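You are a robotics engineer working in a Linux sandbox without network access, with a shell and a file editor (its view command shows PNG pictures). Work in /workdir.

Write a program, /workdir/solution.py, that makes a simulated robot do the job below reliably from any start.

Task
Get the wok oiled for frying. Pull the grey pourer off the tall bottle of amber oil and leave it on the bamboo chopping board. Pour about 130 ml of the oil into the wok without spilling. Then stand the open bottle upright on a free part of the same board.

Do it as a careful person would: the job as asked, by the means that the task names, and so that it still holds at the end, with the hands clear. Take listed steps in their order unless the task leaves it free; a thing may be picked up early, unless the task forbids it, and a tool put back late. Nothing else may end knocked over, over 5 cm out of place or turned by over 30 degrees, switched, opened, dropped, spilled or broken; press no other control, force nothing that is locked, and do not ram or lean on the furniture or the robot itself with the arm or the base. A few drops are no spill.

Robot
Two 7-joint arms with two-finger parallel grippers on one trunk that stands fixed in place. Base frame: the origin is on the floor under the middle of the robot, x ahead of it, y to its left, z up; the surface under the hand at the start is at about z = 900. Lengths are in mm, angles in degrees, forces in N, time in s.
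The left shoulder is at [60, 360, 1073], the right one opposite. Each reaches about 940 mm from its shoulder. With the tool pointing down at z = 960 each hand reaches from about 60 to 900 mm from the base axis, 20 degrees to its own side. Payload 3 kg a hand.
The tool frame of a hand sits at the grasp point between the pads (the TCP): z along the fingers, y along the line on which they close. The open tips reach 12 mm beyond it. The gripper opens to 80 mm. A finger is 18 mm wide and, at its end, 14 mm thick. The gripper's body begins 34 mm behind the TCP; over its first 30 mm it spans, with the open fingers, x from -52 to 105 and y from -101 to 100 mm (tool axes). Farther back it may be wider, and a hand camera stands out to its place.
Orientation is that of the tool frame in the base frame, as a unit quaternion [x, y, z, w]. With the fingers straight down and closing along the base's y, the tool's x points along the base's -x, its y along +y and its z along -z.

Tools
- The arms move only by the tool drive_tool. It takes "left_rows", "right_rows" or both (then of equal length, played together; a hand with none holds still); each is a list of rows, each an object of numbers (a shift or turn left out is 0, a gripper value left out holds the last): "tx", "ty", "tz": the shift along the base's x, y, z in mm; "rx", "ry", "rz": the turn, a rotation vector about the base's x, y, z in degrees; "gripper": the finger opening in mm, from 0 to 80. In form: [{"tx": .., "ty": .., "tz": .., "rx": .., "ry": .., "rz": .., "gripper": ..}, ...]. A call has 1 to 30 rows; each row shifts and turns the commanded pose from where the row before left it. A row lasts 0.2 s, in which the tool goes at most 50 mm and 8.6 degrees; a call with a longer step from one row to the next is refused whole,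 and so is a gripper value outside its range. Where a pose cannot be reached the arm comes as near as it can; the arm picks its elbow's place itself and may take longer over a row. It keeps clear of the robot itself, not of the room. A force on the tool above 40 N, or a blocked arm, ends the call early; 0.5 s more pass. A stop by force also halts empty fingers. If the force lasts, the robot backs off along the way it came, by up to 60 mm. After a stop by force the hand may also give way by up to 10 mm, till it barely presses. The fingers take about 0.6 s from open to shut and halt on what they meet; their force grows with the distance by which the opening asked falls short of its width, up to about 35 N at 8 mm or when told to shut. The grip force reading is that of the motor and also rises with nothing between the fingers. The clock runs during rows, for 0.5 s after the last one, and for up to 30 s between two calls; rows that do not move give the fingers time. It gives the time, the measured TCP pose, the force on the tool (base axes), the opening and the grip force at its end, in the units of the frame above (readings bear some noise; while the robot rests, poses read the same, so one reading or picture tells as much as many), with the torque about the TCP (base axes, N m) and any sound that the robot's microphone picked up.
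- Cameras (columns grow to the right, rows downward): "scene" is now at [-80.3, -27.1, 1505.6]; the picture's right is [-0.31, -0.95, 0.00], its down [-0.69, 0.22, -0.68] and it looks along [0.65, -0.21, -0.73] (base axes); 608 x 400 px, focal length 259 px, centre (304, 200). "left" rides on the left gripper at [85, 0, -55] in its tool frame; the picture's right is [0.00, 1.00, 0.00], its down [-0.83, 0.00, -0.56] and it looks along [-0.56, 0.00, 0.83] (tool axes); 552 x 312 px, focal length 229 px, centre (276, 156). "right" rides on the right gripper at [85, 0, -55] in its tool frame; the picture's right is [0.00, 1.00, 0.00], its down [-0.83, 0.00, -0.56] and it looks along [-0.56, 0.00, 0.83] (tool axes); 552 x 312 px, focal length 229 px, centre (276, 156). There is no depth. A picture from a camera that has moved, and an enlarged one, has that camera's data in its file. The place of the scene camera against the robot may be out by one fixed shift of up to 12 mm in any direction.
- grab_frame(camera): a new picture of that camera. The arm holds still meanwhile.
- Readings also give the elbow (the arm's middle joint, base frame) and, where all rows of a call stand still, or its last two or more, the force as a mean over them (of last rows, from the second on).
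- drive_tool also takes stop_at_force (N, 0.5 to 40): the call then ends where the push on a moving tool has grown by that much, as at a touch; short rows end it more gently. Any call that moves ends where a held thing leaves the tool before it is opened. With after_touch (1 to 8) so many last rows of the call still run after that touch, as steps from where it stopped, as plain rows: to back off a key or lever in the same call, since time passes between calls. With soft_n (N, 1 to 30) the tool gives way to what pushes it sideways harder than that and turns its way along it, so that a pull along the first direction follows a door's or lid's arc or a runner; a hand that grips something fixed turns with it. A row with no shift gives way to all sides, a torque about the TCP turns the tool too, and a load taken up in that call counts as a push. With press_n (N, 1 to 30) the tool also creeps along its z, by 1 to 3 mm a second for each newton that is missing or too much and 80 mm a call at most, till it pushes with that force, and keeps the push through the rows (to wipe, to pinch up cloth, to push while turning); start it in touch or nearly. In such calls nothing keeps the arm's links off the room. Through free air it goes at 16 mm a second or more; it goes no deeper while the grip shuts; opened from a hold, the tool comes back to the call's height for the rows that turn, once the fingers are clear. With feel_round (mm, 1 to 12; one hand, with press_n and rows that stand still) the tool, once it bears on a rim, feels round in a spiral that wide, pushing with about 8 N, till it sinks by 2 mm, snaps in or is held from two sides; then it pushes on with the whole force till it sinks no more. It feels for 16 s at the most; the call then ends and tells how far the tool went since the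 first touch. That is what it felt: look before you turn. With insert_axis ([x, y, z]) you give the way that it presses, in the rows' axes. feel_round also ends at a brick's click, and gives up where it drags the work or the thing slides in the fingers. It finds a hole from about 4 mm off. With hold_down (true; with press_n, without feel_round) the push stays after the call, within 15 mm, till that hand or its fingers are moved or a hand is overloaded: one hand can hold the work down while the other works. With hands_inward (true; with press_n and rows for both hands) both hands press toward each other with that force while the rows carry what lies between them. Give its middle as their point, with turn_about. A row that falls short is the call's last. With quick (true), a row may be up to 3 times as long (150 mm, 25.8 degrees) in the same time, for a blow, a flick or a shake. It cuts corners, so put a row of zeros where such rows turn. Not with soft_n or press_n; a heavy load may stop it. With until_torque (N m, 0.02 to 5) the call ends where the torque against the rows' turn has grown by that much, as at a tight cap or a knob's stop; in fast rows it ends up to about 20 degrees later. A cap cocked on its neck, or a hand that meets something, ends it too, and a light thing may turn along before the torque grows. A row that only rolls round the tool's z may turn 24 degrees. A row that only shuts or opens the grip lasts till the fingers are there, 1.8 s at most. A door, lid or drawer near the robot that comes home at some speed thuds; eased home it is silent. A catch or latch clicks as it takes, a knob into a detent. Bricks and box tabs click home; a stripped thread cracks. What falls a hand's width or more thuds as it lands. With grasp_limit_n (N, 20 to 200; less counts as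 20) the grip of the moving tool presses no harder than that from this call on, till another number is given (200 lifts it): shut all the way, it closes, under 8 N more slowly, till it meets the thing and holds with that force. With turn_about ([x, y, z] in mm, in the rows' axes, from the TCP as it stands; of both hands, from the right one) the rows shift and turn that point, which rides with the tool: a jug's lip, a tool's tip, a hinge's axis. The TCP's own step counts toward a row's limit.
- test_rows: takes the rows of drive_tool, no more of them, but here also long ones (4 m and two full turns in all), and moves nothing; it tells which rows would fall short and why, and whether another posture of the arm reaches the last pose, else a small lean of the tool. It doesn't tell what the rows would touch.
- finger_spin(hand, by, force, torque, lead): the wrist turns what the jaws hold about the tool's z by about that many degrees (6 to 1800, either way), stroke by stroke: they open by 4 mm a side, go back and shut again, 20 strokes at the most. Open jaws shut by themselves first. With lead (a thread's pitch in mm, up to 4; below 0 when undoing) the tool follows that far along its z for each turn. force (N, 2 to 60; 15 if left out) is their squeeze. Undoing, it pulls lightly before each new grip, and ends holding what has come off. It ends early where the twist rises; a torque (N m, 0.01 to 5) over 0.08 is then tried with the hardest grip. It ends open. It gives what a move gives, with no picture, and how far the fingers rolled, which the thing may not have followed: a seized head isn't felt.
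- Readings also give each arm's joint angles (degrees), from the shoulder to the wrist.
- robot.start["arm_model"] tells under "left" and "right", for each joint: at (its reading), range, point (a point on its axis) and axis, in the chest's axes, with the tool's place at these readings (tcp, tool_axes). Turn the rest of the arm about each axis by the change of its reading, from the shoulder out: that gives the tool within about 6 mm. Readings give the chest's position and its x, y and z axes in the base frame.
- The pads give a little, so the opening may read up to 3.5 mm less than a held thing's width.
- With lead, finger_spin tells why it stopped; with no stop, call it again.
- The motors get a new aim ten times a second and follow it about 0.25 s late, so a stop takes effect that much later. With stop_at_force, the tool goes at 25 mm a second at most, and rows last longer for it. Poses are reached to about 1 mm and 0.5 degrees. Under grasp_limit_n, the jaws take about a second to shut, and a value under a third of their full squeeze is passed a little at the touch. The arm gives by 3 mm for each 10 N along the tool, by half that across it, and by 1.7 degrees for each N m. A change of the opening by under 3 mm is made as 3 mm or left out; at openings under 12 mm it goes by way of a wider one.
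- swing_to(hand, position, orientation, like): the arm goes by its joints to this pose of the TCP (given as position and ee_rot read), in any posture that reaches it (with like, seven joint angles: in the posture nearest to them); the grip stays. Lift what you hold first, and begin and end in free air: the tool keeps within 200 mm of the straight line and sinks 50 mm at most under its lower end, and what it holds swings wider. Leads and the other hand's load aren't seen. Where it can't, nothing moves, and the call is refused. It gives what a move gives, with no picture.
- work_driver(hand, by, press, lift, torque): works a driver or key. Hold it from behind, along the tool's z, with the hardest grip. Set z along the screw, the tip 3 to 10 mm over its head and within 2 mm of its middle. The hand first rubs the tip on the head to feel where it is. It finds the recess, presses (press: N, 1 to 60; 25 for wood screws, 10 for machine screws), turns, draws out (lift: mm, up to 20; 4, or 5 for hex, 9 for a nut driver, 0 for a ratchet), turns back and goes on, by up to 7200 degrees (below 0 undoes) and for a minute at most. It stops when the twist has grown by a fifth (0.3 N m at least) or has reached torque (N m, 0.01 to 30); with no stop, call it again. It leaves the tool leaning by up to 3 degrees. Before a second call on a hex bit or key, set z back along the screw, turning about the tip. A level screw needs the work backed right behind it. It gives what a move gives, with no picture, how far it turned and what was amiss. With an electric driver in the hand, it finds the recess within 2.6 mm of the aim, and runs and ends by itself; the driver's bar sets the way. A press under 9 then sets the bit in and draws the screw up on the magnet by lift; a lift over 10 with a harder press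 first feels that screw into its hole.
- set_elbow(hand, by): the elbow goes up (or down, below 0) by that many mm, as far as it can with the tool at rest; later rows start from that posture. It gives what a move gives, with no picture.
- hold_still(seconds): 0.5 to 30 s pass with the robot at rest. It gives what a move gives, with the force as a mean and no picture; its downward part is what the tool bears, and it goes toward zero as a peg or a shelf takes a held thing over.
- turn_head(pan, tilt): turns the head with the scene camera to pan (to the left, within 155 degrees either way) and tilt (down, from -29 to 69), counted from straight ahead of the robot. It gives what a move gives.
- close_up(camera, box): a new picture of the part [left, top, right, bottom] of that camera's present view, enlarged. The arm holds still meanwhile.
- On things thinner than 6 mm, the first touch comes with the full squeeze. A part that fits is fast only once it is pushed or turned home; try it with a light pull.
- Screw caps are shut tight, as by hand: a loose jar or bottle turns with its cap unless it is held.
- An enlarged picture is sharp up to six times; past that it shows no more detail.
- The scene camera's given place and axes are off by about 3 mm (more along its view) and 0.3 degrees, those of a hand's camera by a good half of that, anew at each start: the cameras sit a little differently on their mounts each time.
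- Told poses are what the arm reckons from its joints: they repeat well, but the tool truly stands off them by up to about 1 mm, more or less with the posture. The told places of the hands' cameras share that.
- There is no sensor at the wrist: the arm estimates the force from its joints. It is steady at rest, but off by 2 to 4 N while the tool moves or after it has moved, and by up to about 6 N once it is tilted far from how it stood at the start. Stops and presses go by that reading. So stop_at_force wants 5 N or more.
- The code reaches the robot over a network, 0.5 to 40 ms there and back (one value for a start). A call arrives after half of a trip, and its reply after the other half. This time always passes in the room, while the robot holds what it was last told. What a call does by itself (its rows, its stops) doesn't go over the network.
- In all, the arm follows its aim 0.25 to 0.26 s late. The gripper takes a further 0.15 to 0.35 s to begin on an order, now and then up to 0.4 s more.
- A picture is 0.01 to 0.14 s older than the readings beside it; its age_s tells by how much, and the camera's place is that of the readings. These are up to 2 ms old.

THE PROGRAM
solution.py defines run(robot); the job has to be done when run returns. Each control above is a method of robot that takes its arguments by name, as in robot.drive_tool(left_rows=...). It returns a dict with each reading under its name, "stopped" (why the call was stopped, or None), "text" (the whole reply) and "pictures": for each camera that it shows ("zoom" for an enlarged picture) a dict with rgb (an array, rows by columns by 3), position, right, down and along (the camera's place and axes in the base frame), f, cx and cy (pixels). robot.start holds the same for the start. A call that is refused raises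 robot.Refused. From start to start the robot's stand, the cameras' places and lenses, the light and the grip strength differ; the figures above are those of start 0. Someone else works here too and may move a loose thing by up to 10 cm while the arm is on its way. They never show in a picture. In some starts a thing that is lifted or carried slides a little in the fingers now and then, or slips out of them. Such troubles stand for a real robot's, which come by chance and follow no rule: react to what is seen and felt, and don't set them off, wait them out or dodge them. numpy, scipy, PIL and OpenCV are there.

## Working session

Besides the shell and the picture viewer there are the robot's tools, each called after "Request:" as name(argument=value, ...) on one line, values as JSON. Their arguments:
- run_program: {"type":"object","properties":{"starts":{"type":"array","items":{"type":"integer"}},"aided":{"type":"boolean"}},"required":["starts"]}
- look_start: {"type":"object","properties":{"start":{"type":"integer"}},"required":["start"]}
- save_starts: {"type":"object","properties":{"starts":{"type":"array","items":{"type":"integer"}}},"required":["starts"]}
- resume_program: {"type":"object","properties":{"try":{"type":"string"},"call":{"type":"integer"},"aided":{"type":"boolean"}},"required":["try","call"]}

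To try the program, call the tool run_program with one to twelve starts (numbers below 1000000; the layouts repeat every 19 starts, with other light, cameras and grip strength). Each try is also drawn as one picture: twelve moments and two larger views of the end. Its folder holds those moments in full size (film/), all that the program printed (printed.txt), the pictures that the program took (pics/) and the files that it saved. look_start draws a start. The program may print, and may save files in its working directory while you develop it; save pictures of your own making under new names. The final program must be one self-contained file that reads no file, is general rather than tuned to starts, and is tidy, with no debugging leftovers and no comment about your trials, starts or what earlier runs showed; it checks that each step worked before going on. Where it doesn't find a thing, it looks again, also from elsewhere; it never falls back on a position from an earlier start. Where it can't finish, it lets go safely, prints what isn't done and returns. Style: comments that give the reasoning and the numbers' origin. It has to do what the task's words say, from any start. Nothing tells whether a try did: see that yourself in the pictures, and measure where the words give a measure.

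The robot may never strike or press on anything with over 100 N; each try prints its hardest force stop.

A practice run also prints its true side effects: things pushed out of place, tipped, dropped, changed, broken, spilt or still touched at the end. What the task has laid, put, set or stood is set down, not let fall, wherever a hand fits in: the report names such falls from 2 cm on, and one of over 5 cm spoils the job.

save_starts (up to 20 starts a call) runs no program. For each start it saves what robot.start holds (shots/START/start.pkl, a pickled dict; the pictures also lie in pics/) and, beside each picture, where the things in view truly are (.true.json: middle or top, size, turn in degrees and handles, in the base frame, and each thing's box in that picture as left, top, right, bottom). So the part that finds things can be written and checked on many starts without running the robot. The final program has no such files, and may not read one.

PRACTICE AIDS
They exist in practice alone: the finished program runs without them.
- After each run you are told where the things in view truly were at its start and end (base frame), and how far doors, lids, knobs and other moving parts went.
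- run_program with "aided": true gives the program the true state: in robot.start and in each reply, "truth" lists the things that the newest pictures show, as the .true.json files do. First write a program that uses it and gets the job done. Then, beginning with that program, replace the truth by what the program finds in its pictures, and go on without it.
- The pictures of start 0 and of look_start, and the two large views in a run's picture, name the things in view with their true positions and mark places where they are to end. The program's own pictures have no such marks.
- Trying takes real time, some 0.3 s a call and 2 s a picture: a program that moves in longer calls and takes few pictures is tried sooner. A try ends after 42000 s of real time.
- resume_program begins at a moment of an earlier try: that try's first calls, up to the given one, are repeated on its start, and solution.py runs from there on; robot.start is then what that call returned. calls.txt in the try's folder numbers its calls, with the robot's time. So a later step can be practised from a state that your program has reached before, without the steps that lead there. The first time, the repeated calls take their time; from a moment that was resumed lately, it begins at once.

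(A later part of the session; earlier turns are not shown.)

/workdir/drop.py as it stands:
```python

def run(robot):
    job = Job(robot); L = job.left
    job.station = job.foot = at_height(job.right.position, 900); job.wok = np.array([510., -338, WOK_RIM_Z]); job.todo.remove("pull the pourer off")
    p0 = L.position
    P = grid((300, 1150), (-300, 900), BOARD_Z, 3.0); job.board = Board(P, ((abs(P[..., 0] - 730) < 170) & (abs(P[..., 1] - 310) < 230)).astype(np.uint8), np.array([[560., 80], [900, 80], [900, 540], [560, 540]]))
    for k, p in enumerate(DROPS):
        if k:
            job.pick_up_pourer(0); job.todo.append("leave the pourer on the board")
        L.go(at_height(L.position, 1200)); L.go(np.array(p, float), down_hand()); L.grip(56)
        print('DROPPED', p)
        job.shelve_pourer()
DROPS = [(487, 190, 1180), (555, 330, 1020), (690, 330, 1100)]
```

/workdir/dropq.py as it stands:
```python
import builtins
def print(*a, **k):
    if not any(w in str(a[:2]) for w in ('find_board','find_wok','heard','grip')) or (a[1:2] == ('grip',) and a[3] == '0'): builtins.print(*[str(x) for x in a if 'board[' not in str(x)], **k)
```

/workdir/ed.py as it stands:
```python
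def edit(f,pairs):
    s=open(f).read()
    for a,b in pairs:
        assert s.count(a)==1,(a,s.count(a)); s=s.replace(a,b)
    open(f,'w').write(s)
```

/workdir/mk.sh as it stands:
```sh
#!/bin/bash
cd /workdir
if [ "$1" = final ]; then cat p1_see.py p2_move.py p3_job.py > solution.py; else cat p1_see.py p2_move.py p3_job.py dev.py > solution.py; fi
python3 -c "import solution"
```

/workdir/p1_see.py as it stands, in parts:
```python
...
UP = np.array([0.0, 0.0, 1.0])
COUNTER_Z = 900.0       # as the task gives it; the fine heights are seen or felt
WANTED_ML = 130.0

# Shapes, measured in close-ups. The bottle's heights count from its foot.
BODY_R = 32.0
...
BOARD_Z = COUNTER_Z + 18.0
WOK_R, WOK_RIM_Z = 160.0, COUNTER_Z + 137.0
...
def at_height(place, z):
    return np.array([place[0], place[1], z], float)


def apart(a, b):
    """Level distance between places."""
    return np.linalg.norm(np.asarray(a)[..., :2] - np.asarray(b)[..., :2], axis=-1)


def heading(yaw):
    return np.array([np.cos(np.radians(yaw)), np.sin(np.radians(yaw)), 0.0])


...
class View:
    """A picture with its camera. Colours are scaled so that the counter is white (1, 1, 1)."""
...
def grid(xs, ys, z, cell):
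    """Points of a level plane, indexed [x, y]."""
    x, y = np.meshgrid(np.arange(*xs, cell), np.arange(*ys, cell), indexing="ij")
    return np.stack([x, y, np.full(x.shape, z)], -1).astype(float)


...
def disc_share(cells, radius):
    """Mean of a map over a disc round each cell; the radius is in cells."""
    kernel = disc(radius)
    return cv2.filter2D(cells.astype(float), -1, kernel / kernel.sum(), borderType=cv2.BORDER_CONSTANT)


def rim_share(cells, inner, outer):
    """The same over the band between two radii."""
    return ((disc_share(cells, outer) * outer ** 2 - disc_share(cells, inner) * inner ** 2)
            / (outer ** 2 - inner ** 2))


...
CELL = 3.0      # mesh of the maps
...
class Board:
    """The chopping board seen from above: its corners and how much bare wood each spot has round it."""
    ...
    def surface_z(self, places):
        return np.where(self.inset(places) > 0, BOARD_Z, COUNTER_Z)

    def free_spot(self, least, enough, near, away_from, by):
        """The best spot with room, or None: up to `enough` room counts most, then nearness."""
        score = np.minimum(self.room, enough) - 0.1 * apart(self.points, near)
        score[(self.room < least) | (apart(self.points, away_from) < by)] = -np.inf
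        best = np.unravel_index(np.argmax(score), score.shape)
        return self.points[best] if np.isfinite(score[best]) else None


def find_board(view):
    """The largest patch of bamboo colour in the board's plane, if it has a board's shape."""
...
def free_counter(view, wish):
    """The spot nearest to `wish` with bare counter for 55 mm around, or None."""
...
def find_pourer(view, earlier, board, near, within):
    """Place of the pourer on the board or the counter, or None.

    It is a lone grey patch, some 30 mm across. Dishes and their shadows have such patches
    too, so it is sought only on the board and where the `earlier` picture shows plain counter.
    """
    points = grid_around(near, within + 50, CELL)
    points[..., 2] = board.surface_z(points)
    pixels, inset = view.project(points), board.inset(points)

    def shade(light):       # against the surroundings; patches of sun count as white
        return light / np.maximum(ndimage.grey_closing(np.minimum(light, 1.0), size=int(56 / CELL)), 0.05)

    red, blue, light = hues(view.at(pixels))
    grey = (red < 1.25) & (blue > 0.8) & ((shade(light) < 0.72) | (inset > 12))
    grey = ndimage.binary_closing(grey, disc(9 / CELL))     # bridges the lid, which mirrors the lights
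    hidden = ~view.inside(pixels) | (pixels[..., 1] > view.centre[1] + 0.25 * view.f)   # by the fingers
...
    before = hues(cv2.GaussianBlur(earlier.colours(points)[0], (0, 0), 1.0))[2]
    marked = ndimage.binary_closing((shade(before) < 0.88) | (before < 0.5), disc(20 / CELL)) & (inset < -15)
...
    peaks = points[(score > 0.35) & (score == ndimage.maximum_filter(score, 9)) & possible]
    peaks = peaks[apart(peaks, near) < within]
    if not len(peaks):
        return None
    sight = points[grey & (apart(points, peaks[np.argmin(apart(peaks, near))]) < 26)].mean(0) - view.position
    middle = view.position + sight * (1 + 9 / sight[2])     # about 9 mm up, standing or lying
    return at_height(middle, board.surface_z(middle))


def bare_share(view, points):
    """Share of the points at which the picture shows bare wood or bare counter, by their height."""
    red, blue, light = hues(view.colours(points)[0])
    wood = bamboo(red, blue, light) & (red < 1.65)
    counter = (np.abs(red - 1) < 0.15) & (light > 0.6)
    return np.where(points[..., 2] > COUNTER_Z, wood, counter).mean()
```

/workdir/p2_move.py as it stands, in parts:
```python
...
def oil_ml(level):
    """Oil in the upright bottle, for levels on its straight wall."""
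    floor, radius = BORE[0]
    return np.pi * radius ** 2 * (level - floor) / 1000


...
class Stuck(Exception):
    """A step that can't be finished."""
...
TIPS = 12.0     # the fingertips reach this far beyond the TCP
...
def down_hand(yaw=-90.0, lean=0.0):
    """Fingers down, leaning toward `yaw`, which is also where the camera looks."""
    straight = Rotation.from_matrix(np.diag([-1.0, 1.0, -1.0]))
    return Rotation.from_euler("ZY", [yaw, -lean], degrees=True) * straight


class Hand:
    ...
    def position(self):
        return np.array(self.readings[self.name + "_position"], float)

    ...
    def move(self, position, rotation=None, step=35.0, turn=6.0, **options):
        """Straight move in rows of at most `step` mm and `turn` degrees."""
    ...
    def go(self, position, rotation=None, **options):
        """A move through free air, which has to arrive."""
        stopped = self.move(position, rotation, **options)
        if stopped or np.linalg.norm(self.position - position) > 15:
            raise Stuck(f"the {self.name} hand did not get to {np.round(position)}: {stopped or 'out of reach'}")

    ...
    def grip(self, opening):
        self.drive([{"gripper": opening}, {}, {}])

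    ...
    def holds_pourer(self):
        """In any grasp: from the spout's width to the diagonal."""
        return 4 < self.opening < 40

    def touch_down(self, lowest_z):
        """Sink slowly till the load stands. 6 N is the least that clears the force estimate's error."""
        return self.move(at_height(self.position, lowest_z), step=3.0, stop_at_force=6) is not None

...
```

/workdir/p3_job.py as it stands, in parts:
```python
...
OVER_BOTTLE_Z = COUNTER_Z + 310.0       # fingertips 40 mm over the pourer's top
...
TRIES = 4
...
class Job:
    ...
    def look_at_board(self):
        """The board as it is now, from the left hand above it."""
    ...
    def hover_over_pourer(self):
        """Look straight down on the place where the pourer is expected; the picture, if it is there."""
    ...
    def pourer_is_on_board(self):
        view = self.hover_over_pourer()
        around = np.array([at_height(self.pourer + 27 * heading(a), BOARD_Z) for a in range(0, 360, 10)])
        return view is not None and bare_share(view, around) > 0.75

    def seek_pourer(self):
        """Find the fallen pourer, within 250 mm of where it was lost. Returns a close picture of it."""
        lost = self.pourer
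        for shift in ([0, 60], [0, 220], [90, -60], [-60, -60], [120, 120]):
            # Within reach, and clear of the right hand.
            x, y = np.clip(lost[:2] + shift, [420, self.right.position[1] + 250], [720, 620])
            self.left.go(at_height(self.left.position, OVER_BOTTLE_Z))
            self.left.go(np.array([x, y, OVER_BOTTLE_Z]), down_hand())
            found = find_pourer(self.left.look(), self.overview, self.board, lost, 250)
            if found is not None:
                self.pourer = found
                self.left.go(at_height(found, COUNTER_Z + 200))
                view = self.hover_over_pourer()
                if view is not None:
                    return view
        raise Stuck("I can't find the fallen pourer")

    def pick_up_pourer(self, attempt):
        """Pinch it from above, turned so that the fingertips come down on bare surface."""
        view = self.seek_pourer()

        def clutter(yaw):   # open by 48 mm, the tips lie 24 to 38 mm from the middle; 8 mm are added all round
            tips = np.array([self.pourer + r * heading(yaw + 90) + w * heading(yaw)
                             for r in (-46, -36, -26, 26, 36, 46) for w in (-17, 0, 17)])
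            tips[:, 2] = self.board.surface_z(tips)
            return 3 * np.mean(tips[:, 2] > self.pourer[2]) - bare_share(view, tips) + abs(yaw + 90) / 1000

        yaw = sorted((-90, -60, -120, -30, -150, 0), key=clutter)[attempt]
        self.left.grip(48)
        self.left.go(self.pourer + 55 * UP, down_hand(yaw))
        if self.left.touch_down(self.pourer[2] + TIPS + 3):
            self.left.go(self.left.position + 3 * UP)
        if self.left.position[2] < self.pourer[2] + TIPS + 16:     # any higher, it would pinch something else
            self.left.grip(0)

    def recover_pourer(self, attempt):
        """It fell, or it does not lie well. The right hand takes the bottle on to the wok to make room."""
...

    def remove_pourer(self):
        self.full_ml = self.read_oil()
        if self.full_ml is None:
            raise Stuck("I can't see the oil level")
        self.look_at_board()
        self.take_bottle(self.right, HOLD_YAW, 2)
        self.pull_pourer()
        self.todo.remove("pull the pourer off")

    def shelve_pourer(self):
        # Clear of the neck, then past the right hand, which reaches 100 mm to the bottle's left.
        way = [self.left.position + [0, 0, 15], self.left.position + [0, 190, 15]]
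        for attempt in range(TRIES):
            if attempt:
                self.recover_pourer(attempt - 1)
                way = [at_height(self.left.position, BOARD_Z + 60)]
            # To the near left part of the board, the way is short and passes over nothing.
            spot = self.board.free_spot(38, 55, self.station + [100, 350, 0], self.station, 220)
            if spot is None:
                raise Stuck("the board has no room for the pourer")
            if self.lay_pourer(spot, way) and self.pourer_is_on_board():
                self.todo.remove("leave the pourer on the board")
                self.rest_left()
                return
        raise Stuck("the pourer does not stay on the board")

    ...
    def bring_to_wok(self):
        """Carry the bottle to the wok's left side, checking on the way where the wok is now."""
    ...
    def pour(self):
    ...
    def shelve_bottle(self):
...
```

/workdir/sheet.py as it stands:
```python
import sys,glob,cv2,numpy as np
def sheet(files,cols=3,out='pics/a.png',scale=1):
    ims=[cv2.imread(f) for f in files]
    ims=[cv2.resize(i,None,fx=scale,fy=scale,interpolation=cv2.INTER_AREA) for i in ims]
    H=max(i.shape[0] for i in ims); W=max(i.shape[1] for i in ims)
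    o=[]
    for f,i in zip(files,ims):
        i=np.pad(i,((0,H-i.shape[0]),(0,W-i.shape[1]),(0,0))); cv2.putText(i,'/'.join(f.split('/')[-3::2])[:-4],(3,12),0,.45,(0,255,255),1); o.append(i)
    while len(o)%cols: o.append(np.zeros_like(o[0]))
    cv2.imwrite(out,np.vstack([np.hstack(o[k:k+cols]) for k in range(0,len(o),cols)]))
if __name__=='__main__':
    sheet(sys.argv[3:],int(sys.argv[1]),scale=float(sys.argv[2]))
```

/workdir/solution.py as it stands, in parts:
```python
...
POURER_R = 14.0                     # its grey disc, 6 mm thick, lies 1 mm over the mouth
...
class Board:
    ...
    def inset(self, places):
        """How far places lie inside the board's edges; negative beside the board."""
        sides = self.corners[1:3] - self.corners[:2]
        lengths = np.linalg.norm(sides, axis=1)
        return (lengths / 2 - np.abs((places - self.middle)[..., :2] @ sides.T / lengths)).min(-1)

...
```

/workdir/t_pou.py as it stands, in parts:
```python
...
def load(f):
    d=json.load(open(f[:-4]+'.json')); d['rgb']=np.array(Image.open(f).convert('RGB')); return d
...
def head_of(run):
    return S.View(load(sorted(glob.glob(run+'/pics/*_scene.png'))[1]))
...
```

```bash
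cd /workdir && python3 - <<'E'
import base64,json,cv2
im=cv2.imread('runs/013_start26/pics/007_scene.png'); b=base64.b64encode(cv2.imencode('.png',im)[1]).decode()
d=json.load(open('runs/013_start26/pics/007_scene.json'))
open('ov.py','w').write(f"\nimport base64\nOV={d!r}\nOV['rgb']=cv2.imdecode(np.frombuffer(base64.b64decode('{b}'),np.uint8),1)[...,::-1]\n")
from ed import edit
edit('drop.py',[("    p0 = L.position\n","    job.overview = View(OV)\n")])
E
cat p1_see.py p2_move.py p3_job.py ov.py drop.py dev.py dropq.py > solution.py; python3 -c "import solution"
```

```text
(no output)
```

Request:
resume_program(try="013_start26", call=47, aided=true)

```text
start 26: the program ran to its end; ended at 124 s after 44 calls; force stops 0; side effects: oil bottle is still touched; oil pourer was dropped, not set down; picture: runs/023_start26/film.png
truly, at the start (base frame, mm): oil bottle middle [790.0, 0.0, 1013.0], turned -90.0 degrees; wok middle [440.0, -371.0, 1016.0], turned -148.0 degrees; bamboo chopping board middle [730.0, 310.0, 909.0], turned -90.0 degrees; pourer lid middle [790.0, -5.0, 1156.0], turned to -0.0 degrees (shut 0.0, open 75.0); bottle cap middle [830.0, -85.0, 1053.0], turned -100.0 degrees; oil pourer middle [790.0, 0.0, 1140.0], turned -90.0 degrees; dial middle [610.0, -65.0, 948.0], turned to 0.0 degrees (shut 0.0, open 355.0); wooden spatula middle [725.0, -155.0, 906.0], turned 1.0 degrees; carrot stick middle [681.0, 284.0, 932.0], turned 26.0 degrees; carrot stick middle [662.0, 287.0, 924.0], turned -5.0 degrees; carrot stick middle [677.0, 292.0, 931.0], turned 22.0 degrees; carrot stick middle [674.0, 274.0, 925.0], turned -4.0 degrees; carrot stick middle [667.0, 306.0, 924.0], turned -15.0 degrees; carrot stick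 middle [672.0, 298.0, 925.0], turned -11.0 degrees; carrot stick middle [673.0, 292.0, 926.0], turned -10.0 degrees; carrot stick middle [674.0, 321.0, 931.0], turned -12.0 degrees
truly, at the end (base frame, mm): oil bottle middle [567.0, -215.0, 1168.0], turned -129.0 degrees; wok middle [440.0, -371.0, 1016.0], turned -148.0 degrees; bamboo chopping board middle [730.0, 310.0, 909.0], turned -90.0 degrees; oil pourer middle [635.0, 325.0, 933.0], turned -80.0 degrees; pourer lid middle [652.0, 322.0, 935.0], turned to -0.0 degrees (shut 0.0, open 75.0); carrot stick middle [667.0, 305.0, 924.0], turned -15.0 degrees; carrot stick middle [674.0, 310.0, 930.0], turned 1.0 degrees; carrot stick middle [672.0, 298.0, 925.0], turned -8.0 degrees; carrot stick middle [685.0, 337.0, 931.0], turned -19.0 degrees; carrot stick middle [676.0, 291.0, 931.0], turned 21.0 degrees; carrot stick middle [673.0, 292.0, 926.0], turned -8.0 degrees; carrot stick middle [674.0, 280.0, 925.0], turned -6.0 degrees; carrot stick middle [681.0, 284.0, 932.0], turned 26.0 degrees; carrot slice middle [688.0, 342.0, 926.0], turned -22.0 degrees; carrot stick middle [691.0, 346.0, 930.0], turned -30.0 degrees; carrot stick middle [694.0, 325.0, 931.0], turned -13.0 degrees
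truly, parts that move: pourer lid turns from 0 (shut) to 75 (open) degrees: -0 at the start, -0 to -0 on the way, -0 at the end; dial turns from 0 (shut) to 355 (open) degrees: 0 at the start, 0 to 0 on the way, 0 at the end
   69.3 heard: thud
DROPPED (487, 190, 1180)
69 lay_pourer  [615. 456. 918.] [..] -> False 
82 find_pourer   [486.8 190.2 918. ] 250 -> [491.2 196.6 900. ] T[491.0, 190.0, 913.0] 0 -84.0
86 find_pourer   [491.2 196.6 900. ] 60 -> [492.8 197.7 900. ] T[491.0, 190.0, 913.0] 0 -84.0
92 touch_down left 915.0 -> False [493.4 197.4 914.8] 48.4
93 grip left 0 -> None [493.5 197.3 914.9] 26.4
100 touch_down left 906.0 -> True [713.8 491.6 933.2] 26.4
102 lay_pourer  [714. 492. 918.] [..] -> True 
104 find_pourer   [713.8 491.6 918. ] 60 -> [715.4 480.3 918. ] T[714.0, 483.0, 931.0] 0 -82.0
104 pourer_is_on_board  -> True 
109 find_pourer   [715.4 480.3 918. ] 250 -> [715.  480.5 918. ] T[714.0, 483.0, 931.0] 0 -82.0
112 find_pourer   [715.  480.5 918. ] 60 -> [715.4 481.9 918. ] T[714.0, 483.0, 931.0] 0 -82.0
118 touch_down left 933.0 -> False [715.8 481.4 932.6] 48.4
120 grip left 0 -> None [716.1 481.5 932.6] 26.4
  STOP 124.2 stopped in row 9 (left hand): the held thing left the tool; the commanded pose is now the measured one
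   124.2 heard: thud
Traceback (most recent call last):
  File "solution.py", line 1126, in run
    try: _run(Proxy())
         ~~~~^^^^^^^^^
  File "solution.py", line 1063, in run
    L.go(at_height(L.position, 1200)); L.go(np.array(p, float), down_hand()); L.grip(56)
                                       ~~~~^^^^^^^^^^^^^^^^^^^^^^^^^^^^^^^^^
  File "solution.py", line 581, in go
    raise Stuck(f"the {self.name} hand did not get to {np.round(position)}: {stopped or 'out of reach'}")
<run_path>.Stuck: the left hand did not get to [ 555.  330. 1020.]: stopped in row 9 (left hand): the held thing left the tool; the commanded pose is now the measured one
end 124.2
```

```bash
cd /workdir && sed -i 's/L.go(at_height(L.position, 1200)); L.go(np.array(p, float), down_hand())/L.move(at_height(L.position, 1200)); L.move(np.array(p, float), down_hand())/; s/^DROPS = .*/DROPS = [(555, 330, 1020), (620, 250, 1100), (520, 250, 1190)]/' drop.py; cat p1_see.py p2_move.py p3_job.py ov.py drop.py dev.py dropq.py > solution.py; python3 -c "import solution"
```

```text
(no output)
```

Request:
resume_program(try="013_start26", call=47, aided=true)

```text
start 26: the program ran to its end; ended at 212 s after 120 calls; force stops 0; side effects: carrot stick was pushed out of place; oil bottle is still touched; oil pourer was dropped, not set down; picture: runs/024_start26/film.png
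truly, at the start (base frame, mm): oil bottle middle [790.0, 0.0, 1013.0], turned -90.0 degrees; wok middle [440.0, -371.0, 1016.0], turned -148.0 degrees; bamboo chopping board middle [730.0, 310.0, 909.0], turned -90.0 degrees; pourer lid middle [790.0, -5.0, 1156.0], turned to -0.0 degrees (shut 0.0, open 75.0); bottle cap middle [830.0, -85.0, 1053.0], turned -100.0 degrees; oil pourer middle [790.0, 0.0, 1140.0], turned -90.0 degrees; dial middle [610.0, -65.0, 948.0], turned to 0.0 degrees (shut 0.0, open 355.0); wooden spatula middle [725.0, -155.0, 906.0], turned 1.0 degrees; carrot stick middle [681.0, 284.0, 932.0], turned 26.0 degrees; carrot stick middle [662.0, 287.0, 924.0], turned -5.0 degrees; carrot stick middle [677.0, 292.0, 931.0], turned 22.0 degrees; carrot stick middle [674.0, 274.0, 925.0], turned -4.0 degrees; carrot stick middle [667.0, 306.0, 924.0], turned -15.0 degrees; carrot stick middle [672.0, 298.0, 925.0], turned -11.0 degrees; carrot stick middle [673.0, 292.0, 926.0], turned -10.0 degrees; carrot stick middle [674.0, 321.0, 931.0], turned -12.0 degrees
truly, at the end (base frame, mm): oil bottle middle [566.0, -215.0, 1168.0], turned -129.0 degrees; wok middle [440.0, -371.0, 1016.0], turned -148.0 degrees; bamboo chopping board middle [730.0, 310.0, 909.0], turned -90.0 degrees; dial middle [610.0, -65.0, 948.0], turned to 0.0 degrees (shut 0.0, open 355.0); carrot stick middle [684.0, 337.0, 931.0], turned -19.0 degrees; carrot stick middle [678.0, 328.0, 931.0], turned -13.0 degrees; carrot stick middle [690.0, 345.0, 930.0], turned -29.0 degrees; carrot stick middle [674.0, 321.0, 931.0], turned -12.0 degrees; kitchen timer middle [610.0, -65.0, 917.0], turned -90.0 degrees; carrot slice middle [687.0, 342.0, 926.0], turned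 -21.0 degrees; carrot stick middle [678.0, 295.0, 930.0], turned 4.0 degrees; carrot slice middle [687.0, 423.0, 926.0], turned 3.0 degrees; carrot slice middle [649.0, 438.0, 925.0], turned 104.0 degrees; carrot stick middle [667.0, 306.0, 924.0], turned -15.0 degrees; carrot slice middle [687.0, 342.0, 921.0], turned -22.0 degrees; carrot stick middle [672.0, 298.0, 925.0], turned -11.0 degrees
truly, parts that move: pourer lid turns from 0 (shut) to 75 (open) degrees: -0 at the start, -0 to 0.1 on the way, -0 at the end; dial turns from 0 (shut) to 355 (open) degrees: 0 at the start, 0 to 0 on the way, 0 at the end
True [726.6 487.5 938.2] 47.3
120 grip left 0 -> None [726.1 487.6 940.7] 37.2
   126.1 heard: thud
DROPPED (620, 250, 1100)
126 lay_pourer  [726. 489. 918.] [..] -> False 
133 find_pourer   [620.4 250.6 918. ] 250 -> [639.6 251.7 918. ] T[637.0, 258.0, 933.0] 86 -33.0
137 find_pourer   [639.6 251.7 918. ] 60 -> [639.9 251.  918. ] T[637.0, 258.0, 933.0] 86 -33.0
142 touch_down left 933.0 -> True [639.7 251.6 965.6] 47.9
143 lay_pourer  [729. 489. 918.] [..] -> False 
150 find_pourer   [639.6 251.5 918. ] 250 -> [638.5 251.8 918. ] T[637.0, 257.0, 933.0] 86 -33.0
154 find_pourer   [638.5 251.8 918. ] 60 -> [640.1 250.9 918. ] T[637.0, 257.0, 933.0] 86 -33.0
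160 touch_down left 933.0 -> False [640.2 250.4 934.7] 47.9
161 grip left 0 -> None [640.1 250.2 934.8] 7.5
167 touch_down left 906.0 -> True [711.8 492.2 935.5] 7.2
169 lay_pourer  [711. 492. 918.] [..] -> True 
171 find_pourer   [711.8 492.2 918. ] 60 -> [705.1 503.8 918. ] T[703.0, 507.0, 933.0] 86 -14.0
171 pourer_is_on_board  -> True 
178 find_pourer   [705.1 503.8 918. ] 250 -> [705.1 503.2 918. ] T[703.0, 507.0, 933.0] 86 -14.0
181 find_pourer   [705.1 503.2 918. ] 60 -> [706.  502.6 918. ] T[703.0, 507.0, 933.0] 86 -14.0
187 touch_down left 933.0 -> False [706.  502.5 932.4] 48.2
188 grip left 0 -> None [706.1 502.5 932.5] 27.9
   194.6 heard: thud
DROPPED (520, 250, 1190)
195 lay_pourer  [711. 492. 918.] [..] -> False 
201 find_pourer   [519.4 249.7 918. ] 250 -> None T[520.0, 256.0, 1186.0] 88 -67.0
203 find_pourer   [519.4 249.7 918. ] 250 -> None T[520.0, 256.0, 1186.0] 88 -67.0
206 find_pourer   [519.4 249.7 918. ] 250 -> None T[756.0, 216.0, 929.0] 108 29.0
209 find_pourer   [519.4 249.7 918. ] 250 -> None T[756.0, 216.0, 929.0] 108 29.0
212 find_pourer   [519.4 249.7 918. ] 250 -> None T[756.0, 216.0, 929.0] 108 29.0
Traceback (most recent call last):
  File "solution.py", line 1126, in run
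    try: _run(Proxy())
         ~~~~^^^^^^^^^
  File "solution.py", line 1065, in run
    job.shelve_pourer()
    ~~~~~~~~~~~~~~~~~^^
  File "solution.py", line 937, in shelve_pourer
    self.recover_pourer(attempt - 1)
    ~~~~~~~~~~~~~~~~~~~^^^^^^^^^^^^^
  File "solution.py", line 921, in recover_pourer
    self.pick_up_pourer(attempt)
    ~~~~~~~~~~~~~~~~~~~^^^^^^^^^
  File "solution.py", line 898, in pick_up_pourer
    view = self.seek_pourer()
  File "solution.py", line 894, in seek_pourer
    raise Stuck("I can't find the fallen pourer")
<run_path>.Stuck: I can't find the fallen pourer
end 211.7
```

```bash
cd /workdir && head -20 runs/024_start26/printed.txt; ls runs/024_start26/pics/*.png | tr '\n' ' '; python3 sheet.py 3 1.15 $(ls runs/024_start26/pics/*left.png | tail -6)
```

```text
DROPPED (555, 330, 1020)
70 lay_pourer  [615. 456. 918.] [..] -> False 
83 find_pourer   [555.4 330.1 918. ] 250 -> [503.2 304.1 900. ] T[505.0, 302.0, 911.0] 108 -134.0
86 find_pourer   [503.2 304.1 900. ] 60 -> [505.6 304.6 900. ] T[505.0, 302.0, 911.0] 108 -134.0
92 touch_down left 915.0 -> True [506.4 304.3 920.3] 48.4
94 grip left 0 -> None [506.2 304.2 922.8] 37.5
100 touch_down left 906.0 -> True [726.  489.1 941.4] 37.3
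102 lay_pourer  [726. 489. 918.] [..] -> True 
104 find_pourer   [726.  489.1 918. ] 60 -> [725.6 487.7 918. ] T[726.0, 489.0, 929.0] 108 -140.0
104 pourer_is_on_board  -> True 
109 find_pourer   [725.6 487.7 918. ] 250 -> [724.8 488.7 918. ] T[726.0, 489.0, 929.0] 108 -140.0
112 find_pourer   [724.8 488.7 918. ] 60 -> [726.3 487.7 918. ] T[726.0, 489.0, 929.0] 108 -140.0
118 touch_down left 933.0 -> True [726.6 487.5 938.2] 47.3
120 grip left 0 -> None [726.1 487.6 940.7] 37.2
   126.1 heard: thud
DROPPED (620, 250, 1100)
126 lay_pourer  [726. 489. 918.] [..] -> False 
133 find_pourer   [620.4 250.6 918. ] 250 -> [639.6 251.7 918. ] T[637.0, 258.0, 933.0] 86 -33.0
137 find_pourer   [639.6 251.7 918. ] 60 -> [639.9 251.  918. ] T[637.0, 258.0, 933.0] 86 -33.0
142 touch_down left 933.0 -> True [639.7 251.6 965.6] 47.9
runs/024_start26/pics/068_left.png runs/024_start26/pics/072_right.png runs/024_start26/pics/075_left.png runs/024_start26/pics/080_left.png runs/024_start26/pics/097_left.png runs/024_start26/pics/102_left.png runs/024_start26/pics/106_left.png runs/024_start26/pics/120_left.png runs/024_start26/pics/124_left.png runs/024_start26/pics/128_left.png runs/024_start26/pics/138_left.png runs/024_start26/pics/141_left.png runs/024_start26/pics/145_left.png runs/024_start26/pics/160_left.png runs/024_start26/pics/165_left.png runs/024_start26/pics/169_left.png runs/024_start26/pics/182_left.png runs/024_start26/pics/185_left.png runs/024_start26/pics/188_left.png runs/024_start26/pics/192_left.png runs/024_start26/pics/195_left.png runs/024_start26/pics/198_left.png 
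```

View /workdir/pics/a.png

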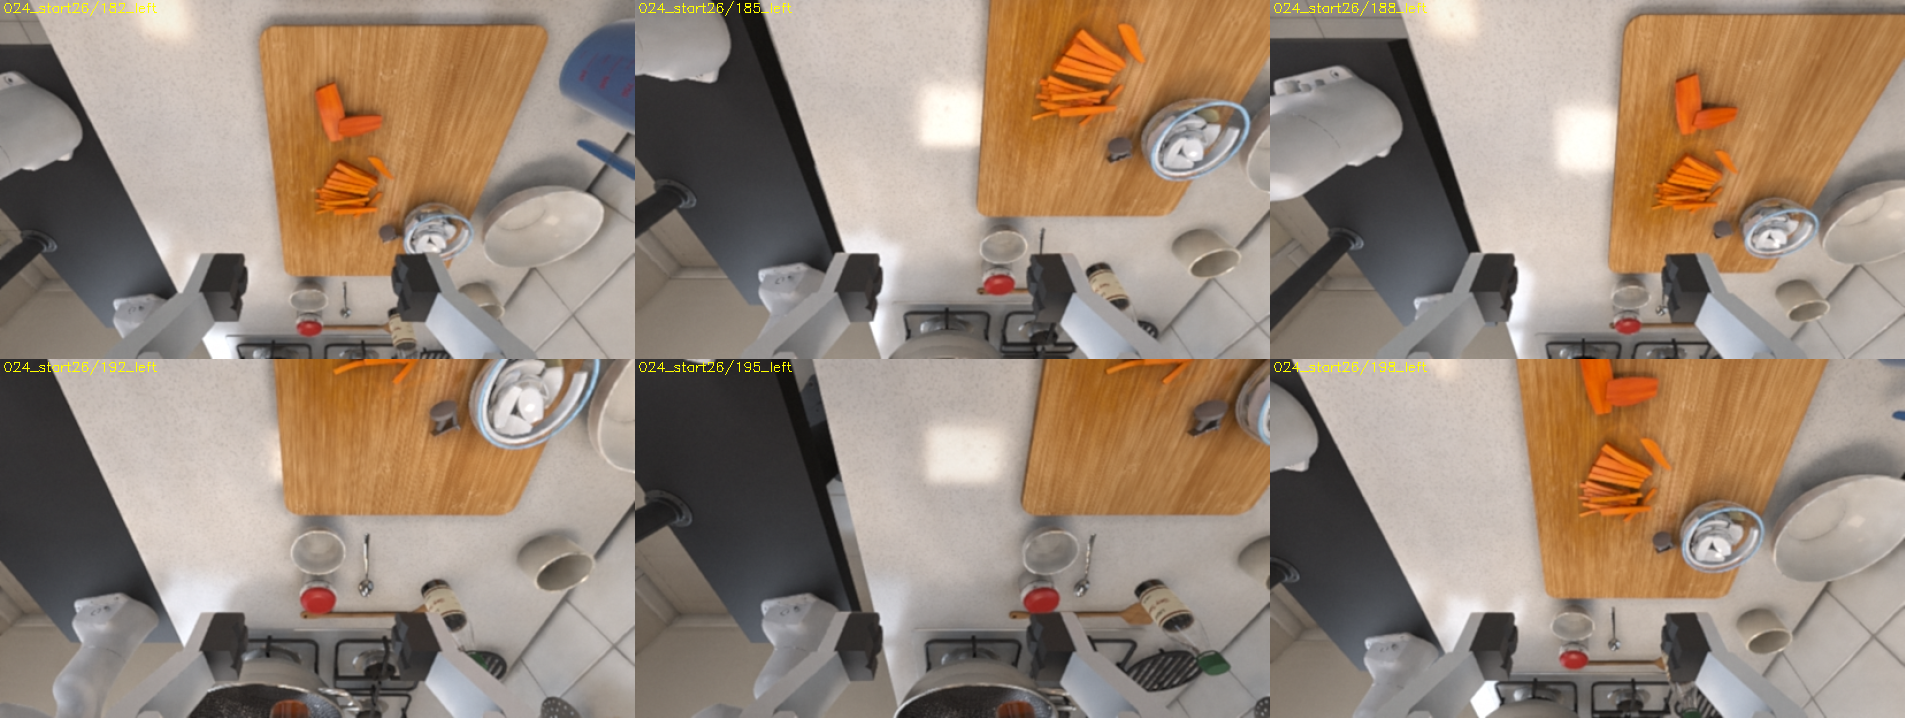

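```bash
cd /workdir && python3 - <<'E'
from ed import edit
edit('p1_see.py',[("""    score = disc_share(grey & ~hidden, 15 / CELL) - 4 * rim_share(grey | hidden, 32 / CELL, 45 / CELL)
""","""    strictness = np.where(inset > 0, 1.5, 4.0)      # high where dark lines, like the counter's edge, have to fail
    score = disc_share(grey & ~hidden, 15 / CELL) - strictness * rim_share(grey | hidden, 32 / CELL, 45 / CELL)
""")])
edit('p3_job.py',[("within 250 mm of where it was lost","within 300 mm of where it was lost"),("lost, 250)","lost, 300)")])
E
python3 t_pou.py | grep -v 'None$' | grep -E "^02[34]|^01[23]"; grep agreed runs/013_start26/printed.txt
```

```text
023_start26/075 1266 [491. 197. 900.] (491,189)0.47 (611,48)0.90x
023_start26/079 1085 [493. 197. 900.] (492,190)0.60
023_start26/095 1103 [715. 481. 918.] (716,479)0.92
023_start26/100 1265 [715. 481. 918.] (714,480)0.96
023_start26/105 1103 [715. 481. 918.] (717,480)0.94
024_start26/068 1264 [504. 304. 900.] (501,296)1.01
024_start26/075 1265 [503. 304. 900.] (502,299)0.93
024_start26/080 1085 [506. 305. 900.] (508,298)0.99
024_start26/097 1103 [726. 488. 918.] (724,486)0.92
024_start26/102 1266 [725. 488. 918.] (728,484)0.92 (734,577)0.42x
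024_start26/106 1103 [726. 488. 918.] (726,485)0.93
024_start26/120 1265 [641. 242. 918.] (643,232)0.74
024_start26/124 1265 [639. 251. 918.] (615,44)0.76x (642,248)0.69 (891,176)0.36
024_start26/128 1103 [640. 251. 918.] (641,247)0.77 (878,169)0.39
024_start26/138 1265 [640. 243. 918.] (641,232)0.82
024_start26/141 1265 [639. 252. 918.] (614,38)0.69x (640,248)0.72 (874,170)0.36
024_start26/145 1103 [640. 251. 918.] (643,245)0.82
024_start26/160 1103 [705. 504. 918.] (707,501)0.83
024_start26/165 1265 [705. 503. 918.] (708,500)0.83 (729,578)0.60x (879,578)0.50x
024_start26/169 1104 [706. 503. 918.] (709,499)0.85
024_start26/182 1265 [761. 216. 918.] (759,213)0.38
024_start26/185 1265 [765. 216. 918.] (614,47)0.92x (767,212)0.70
024_start26/188 1265 [288. 495. 900.] (284,497)0.51
024_start26/192 1265 [765. 219. 918.] (611,-66)0.82x (611,63)0.80x (704,-87)0.95x (764,219)0.69
024_start26/195 1264 None (610,54)1.00x (613,-69)0.83x
024_start26/198 1266 [763. 217. 918.] (761,214)0.62 (872,157)0.40
012_start10/131 1266 [865. 311. 918.] (819,529)0.98x (867,307)0.36
012_start11/130 1265 [752. 482. 918.] (755,481)0.98
012_start12/148 1265 [751. 529. 918.] (600,604)0.48x (753,529)0.96 (816,310)0.36
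012_start13/131 1266 [861. 321. 918.] (809,535)0.97x (863,316)0.38
012_start9/132 1265 [754. 533. 918.] (757,533)0.96 (814,311)0.37
013_start20/101 1265 [755. 527. 918.] (758,528)0.98 (812,309)0.35
013_start21/100 1266 None (805,530)0.96x
013_start22/100 1264 [757. 481. 918.] (762,480)0.99 (816,258)0.36
013_start23/145 1265 [805. 429. 918.] (808,428)0.99
013_start24/100 1265 [758. 527. 918.] (762,525)0.98 (813,306)0.37
013_start27/101 1266 [807. 425. 918.] (808,425)0.98 (865,206)0.36
013_start28/101 1266 [757. 528. 918.] (760,527)0.98
48 agreed_level [..] -> None best 85.0 0.133 rival 69.0 0.012
49 agreed_level [..] -> 85.0 best 85.25 0.143 rival 53.0 0.019
```

```bash
cd /workdir && python3 - <<'E'
from ed import edit
edit('p1_see.py',[("np.where(inset > 0, 1.5, 4.0) ","np.where(inset > 0, 1.8, 4.0) "),
("""    possible = (disc_share(marked, 45 / CELL) < 0.12) & (apart(points, [0, 0]) < 950)       # the hand's reach
""","""    reachable = (points[..., 0] > 330) & (apart(points, [0, 0]) < 950)
    possible = reachable & (disc_share(marked, 45 / CELL) < 0.12)
""")])
E
python3 t_pou.py | grep -v 'None$' | grep -E "^024.*/1[89]|^01[23]"
cat > drop.py <<'E'

def run(robot):
    job = Job(robot); L = job.left
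    job.station = job.foot = at_height(job.right.position, 900); job.wok = np.array([510., -338, WOK_RIM_Z]); job.todo.remove("pull the pourer off")
    job.overview = View(OV); job.full_ml = oil_ml(85.0)
    P = grid((300, 1150), (-300, 900), BOARD_Z, 3.0); job.board = Board(P, ((abs(P[..., 0] - 730) < 170) & (abs(P[..., 1] - 310) < 230)).astype(np.uint8), np.array([[560., 80], [900, 80], [900, 540], [560, 540]]))
    L.move(at_height(L.position, 1200)); L.move(np.array([490., 300, 1170]), down_hand()); L.grip(56)
    job.shelve_pourer()
    job.pour()
    job.shelve_bottle()
E
cat p1_see.py p2_move.py p3_job.py ov.py drop.py dev.py dropq.py > solution.py; python3 -c "import solution"
```

```text
024_start26/185 1265 [765. 216. 918.] (614,47)0.92x (767,212)0.64
024_start26/188 1265 None (284,497)0.51x
024_start26/192 1265 [765. 219. 918.] (611,-66)0.82x (611,63)0.80x (704,-87)0.95x (764,219)0.63
024_start26/195 1264 None (610,54)1.00x (613,-69)0.83x
024_start26/198 1266 [763. 217. 918.] (761,214)0.55
012_start10/131 1266 None (819,529)0.98x
012_start11/130 1265 [752. 482. 918.] (755,481)0.98
012_start12/148 1265 [751. 529. 918.] (600,604)0.48x (753,529)0.96
012_start13/131 1266 None (809,535)0.97x
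012_start9/132 1265 [754. 533. 918.] (757,533)0.97
013_start20/101 1265 [755. 527. 918.] (758,528)0.98
013_start21/100 1266 None (805,530)0.97x
013_start22/100 1264 [757. 481. 918.] (762,480)0.99
013_start23/145 1265 [805. 429. 918.] (808,428)0.99
013_start24/100 1265 [758. 527. 918.] (762,525)0.98
013_start27/101 1266 [807. 425. 918.] (808,425)0.98
013_start28/101 1266 [757. 528. 918.] (760,527)0.98
```

Request:
resume_program(try="013_start26", call=47, aided=true)

```text
start 26: the program ran to its end; ended at 215 s after 107 calls; force stops 0; side effects: none; picture: runs/025_start26/film.png
truly, at the start (base frame, mm): oil bottle middle [790.0, 0.0, 1013.0], turned -90.0 degrees; wok middle [440.0, -371.0, 1016.0], turned -148.0 degrees; bamboo chopping board middle [730.0, 310.0, 909.0], turned -90.0 degrees; pourer lid middle [790.0, -5.0, 1156.0], turned to -0.0 degrees (shut 0.0, open 75.0); bottle cap middle [830.0, -85.0, 1053.0], turned -100.0 degrees; oil pourer middle [790.0, 0.0, 1140.0], turned -90.0 degrees; dial middle [610.0, -65.0, 948.0], turned to 0.0 degrees (shut 0.0, open 355.0); wooden spatula middle [725.0, -155.0, 906.0], turned 1.0 degrees; carrot stick middle [681.0, 284.0, 932.0], turned 26.0 degrees; carrot stick middle [662.0, 287.0, 924.0], turned -5.0 degrees; carrot stick middle [677.0, 292.0, 931.0], turned 22.0 degrees; carrot stick middle [674.0, 274.0, 925.0], turned -4.0 degrees; carrot stick middle [667.0, 306.0, 924.0], turned -15.0 degrees; carrot stick middle [672.0, 298.0, 925.0], turned -11.0 degrees; carrot stick middle [673.0, 292.0, 926.0], turned -10.0 degrees; carrot stick middle [674.0, 321.0, 931.0], turned -12.0 degrees
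truly, at the end (base frame, mm): oil bottle middle [631.0, 147.0, 1031.0], turned -92.0 degrees; wok middle [440.0, -371.0, 1016.0], turned -148.0 degrees; bamboo chopping board middle [730.0, 310.0, 909.0], turned -90.0 degrees; pourer lid middle [720.0, 487.0, 947.0], turned to -0.0 degrees (shut 0.0, open 75.0); carrot slice middle [649.0, 438.0, 925.0], turned 104.0 degrees; dip dish middle [610.0, 25.0, 920.0], turned -90.0 degrees; carrot slice middle [649.0, 439.0, 920.0], turned 102.0 degrees; carrot slice middle [687.0, 423.0, 926.0], turned 3.0 degrees; oil pourer middle [723.0, 482.0, 931.0], turned 125.0 degrees; dial middle [610.0, -65.0, 948.0], turned to 0.0 degrees (shut 0.0, open 355.0); green bean middle [653.0, 580.0, 919.0], turned -174.0 degrees; green bean middle [650.0, 587.0, 919.0], turned -176.0 degrees; carrot stick middle [690.0, 345.0, 930.0], turned -29.0 degrees; green bean middle [651.0, 593.0, 919.0], turned -168.0 degrees; green bean middle [661.0, 604.0, 924.0], turned -159.0 degrees; green bean middle [630.0, 618.0, 930.0], turned -139.0 degrees
truly, parts that move: pourer lid turns from 0 (shut) to 75 (open) degrees: -0 at the start, -0 to -0 on the way, -0 at the end; dial turns from 0 (shut) to 355 (open) degrees: 0 at the start, 0 to 0 on the way, 0 at the end
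   69.9 heard: thud
70 lay_pourer  [615. 456. 918.] [..] -> False 
82 find_pourer   [490.3 300.3 918. ] 300 -> [467.8 269.  900. ] T[467.0, 269.0, 911.0] 108 6.0
86 find_pourer   [467.8 269.  900. ] 60 -> [468.9 270.3 900. ] T[467.0, 269.0, 911.0] 108 6.0
92 touch_down left 915.0 -> False [468.7 270.2 915.9] 48.4
93 grip left 0 -> None [469.  270.1 915.8] 26.6
  STOP 95.6 stopped in row 6 (left hand): the held thing left the tool; the commanded pose is now the measured one
96 lay_pourer  [726. 489. 918.] [..] -> False 
102 find_pourer   [600.3 381.5 918. ] 300 -> [421.  413.7 900. ] T[469.0, 268.0, 974.0] 108 3.0
106 find_pourer   [421.  413.7 900. ] 60 -> [423.  412.7 900. ] T[421.0, 412.0, 911.0] 108 -53.0
113 touch_down left 915.0 -> False [422.9 412.4 915.3] 48.2
114 grip left 0 -> None [423.3 412.5 915.7] 27.6
  STOP 115.2 stopped in row 2 (left hand): the held thing left the tool; the commanded pose is now the measured one
115 lay_pourer  [711. 492. 918.] [..] -> False 
124 find_pourer   [422.7 412.7 918. ] 300 -> [398.5 406.2 900. ] T[396.0, 398.0, 913.0] 0 127.0
127 find_pourer   [398.5 406.2 900. ] 60 -> [398.1 406.4 900. ] T[396.0, 398.0, 913.0] 0 127.0
133 touch_down left 915.0 -> False [398.1 405.9 916.3] 47.6
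135 grip left 0 -> None [397.6 405.9 916.3] 26.4
142 touch_down left 906.0 -> True [726.7 488.4 934.5] 26.4
145 lay_pourer  [726. 489. 918.] [..] -> True 
147 find_pourer   [726.7 488.4 918. ] 60 -> [725.2 479.6 918. ] T[723.0, 482.0, 931.0] 0 125.0
147 pourer_is_on_board  -> True 
150 tilt_to_keep 94.2 224.2 -> 93.0 
  TILT 92.9
188 touch_down right 985.0 -> True [ 487.7  106.8 1005.2] 62.1
192 locate_bottle  right False -> [486.  105.5 900. ] T[485.0, 106.0, 1013.0] 0 -88.0
194 locate_bottle  right True -> [487.8 106.2 900. ] T[485.0, 106.0, 1013.0] 0 -88.0
196 agreed_level [..] -> None best 39.25 0.153 rival 75.75 0.012
197 agreed_level [..] -> 39.5 best 39.25 0.226 rival 109.0 0.009
About 124 ml of oil are in the wok.
200 locate_bottle  right True -> [487.5 106.2 900. ] T[485.0, 106.0, 1013.0] 0 -88.0
203 grip right 0 -> None [ 487.6  106.1 1005.7] 62.8
210 touch_down right 1003.0 -> True [ 633.1  147.6 1024. ] 62.7
213 locate_bottle  right True -> [633.7 147.3 918. ] T[631.0, 147.0, 1031.0] 0 -92.0
end 214.9
```

```bash
cd /workdir && python3 - <<'E'
from ed import edit
edit('p1_see.py',[("(apart(points, [0, 0]) < 950)","(apart(points, LEFT_SHOULDER) < 820)"),
("WANTED_ML = 130.0\n","WANTED_ML = 130.0\nLEFT_SHOULDER = np.array([60.0, 360.0, 1073.0])\n")])
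s=open('p3_job.py').read()
a=s.index('    def pick_up_pourer'); b=s.index('    def remove_pourer')
s=s[:a]+'''    def grasp_yaws(self, view):
        """Turns of the hand over the pourer, first those at which the fingertips land on bare surface."""
        def clutter(yaw):   # open by 48 mm, the tips lie 24 to 38 mm from the middle; 8 mm are added all round
            tips = np.array([self.pourer + r * heading(yaw + 90) + w * heading(yaw)
                             for r in (-46, -36, -26, 26, 36, 46) for w in (-17, 0, 17)])
            tips[:, 2] = self.board.surface_z(tips)
            return 3 * np.mean(tips[:, 2] > self.pourer[2]) - bare_share(view, tips) + abs(yaw + 90) / 1000

        return sorted((-90, -60, -120, -30, -150, 0), key=clutter)

    def pick_up_pourer(self):
        """It fell, or it does not lie well: pinch it from above."""
        self.left.grip(56)
        self.left.go(at_height(self.left.position, OVER_BOTTLE_Z))
        self.look_at_board()
        if apart(self.right.position, self.station) < 100:
            self.bring_to_wok()     # makes room
        for attempt in range(TRIES):
            yaw = self.grasp_yaws(self.seek_pourer())[attempt]
            self.left.grip(48)
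            self.left.go(self.pourer + 55 * UP, down_hand(yaw))
            if self.left.touch_down(self.pourer[2] + TIPS + 3):
                self.left.go(self.left.position + 3 * UP)
            if self.left.position[2] < self.pourer[2] + TIPS + 16:     # any higher, it would pinch something else
                self.left.grip(0)
                if self.left.holds_pourer():
                    return
                self.left.grip(48)
        raise Stuck("I can't pick up the fallen pourer")

'''+s[b:]
s=s.replace("""        for attempt in range(TRIES):
            if attempt:
                self.recover_pourer(attempt - 1)
""","""        for attempt in range(2 * TRIES):
            if attempt:
                self.pick_up_pourer()
""")
open('p3_job.py','w').write(s)
E
cat > t_spot.py <<'E'
import glob,numpy as np,t_pou as T
S=T.S
for run in sorted(glob.glob('runs/012*')+glob.glob('runs/013*')):
    try: h=T.head_of(run)
    except Exception: continue
    b0=S.find_board(h); wish=np.maximum(b0.corners.min(0)+[-65,30],[485,30]); st=S.free_counter(h,wish)
    for f in sorted(glob.glob(run+'/pics/*_left.png')):
        v=S.View(T.load(f))
        if abs(v.position[2]-1265)<10 and v.position[1]>400:
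            b=S.find_board(v)
            if b is None: continue
            sp=b.free_spot(38,55,st+[100,350,0],st,220)
            print(f,st,b.middle.round(),sp,round(S.apart(sp,S.LEFT_SHOULDER)),b.room[S.apart(b.points,sp)<1]); break
E
python3 t_spot.py
```

```text
runs/012_start10/pics/061_left.png [530.99987793 155.         900.        ] [784. 362. 918.] [783. 537. 918.] 744 [53.95349]
runs/012_start11/pics/060_left.png [484. 110. 900.] [730. 310. 918.] [711. 489. 918.] 664 [54.]
runs/012_start12/pics/075_left.png [495. 164. 900.] [730. 399. 918.] [717. 540. 918.] 681 [53.95349]
runs/012_start13/pics/061_left.png [540. 164. 900.] [780. 406. 918.] [777. 540. 918.] 739 [53.95349]
runs/012_start9/pics/060_left.png [484.        152.6076355 900.       ] [732. 364. 918.] [723. 540. 918.] 687 [53.95349]
runs/013_start20/pics/061_left.png [484. 149. 900.] [729. 362. 918.] [726. 537. 918.] 689 [53.95349]
runs/013_start21/pics/060_left.png [531. 149. 900.] [780. 360. 918.] [774. 537. 918.] 736 [53.95349]
runs/013_start22/pics/060_left.png [489. 110. 900.] [734. 336. 918.] [723. 489. 918.] 675 [53.95349]
runs/013_start23/pics/061_left.png [528.  59. 900.] [780. 262. 918.] [771. 438. 918.] 715 [53.95349]
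runs/013_start24/pics/060_left.png [489. 155. 900.] [730. 393. 918.] [726. 537. 918.] 689 [53.95349]
runs/013_start25/pics/060_left.png [540. 161. 900.] [778. 396. 918.] [759. 540. 918.] 722 [54.]
runs/013_start27/pics/061_left.png [530.13830566  55.20579529 900.        ] [782. 260. 918.] [768. 438. 918.] 712 [53.95349]
runs/013_start28/pics/061_left.png [484. 155. 900.] [732. 361. 918.] [726. 537. 918.] 689 [53.95349]
runs/013_start29/pics/061_left.png [533.99987793 160.99996948 900.        ] [782. 360. 918.] [774. 537. 918.] 736 [53.95349]
runs/013_start30/pics/061_left.png [484. 107. 900.] [730. 309. 918.] [729. 486. 918.] 681 [53.95349]
runs/013_start31/pics/075_left.png [489. 164. 900.] [729. 392. 918.] [717. 537. 918.] 680 [53.95349]
```

```bash
cd /workdir && python3 - <<'E'
from ed import edit
edit('p3_job.py',[('''        view = self.hover_over_pourer()
        around = np.array([at_height(self.pourer + 27 * heading(a), BOARD_Z) for a in range(0, 360, 10)])
        return view is not None and bare_share(view, around) > 0.75
''','''        return self.hover_over_pourer() is not None and self.board.inset(self.pourer) > POURER_R + 6
''')])
E
cat > quiet.py <<'E'
import builtins
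def print(*a, **k):
    if any(w in str(a[:2]) for w in ('TILT','STOP','Stopped','About','MOVED','after_slip','find_pourer','let go','heard')) or ('agreed' in str(a[:2]) and a[4] != 'None'): builtins.print(*[str(x) for x in a if 'board[' not in str(x)], **k)
E
./mk.sh && cat quiet.py >> solution.py && python3 -c "import solution"
```

```text
(no output)
```

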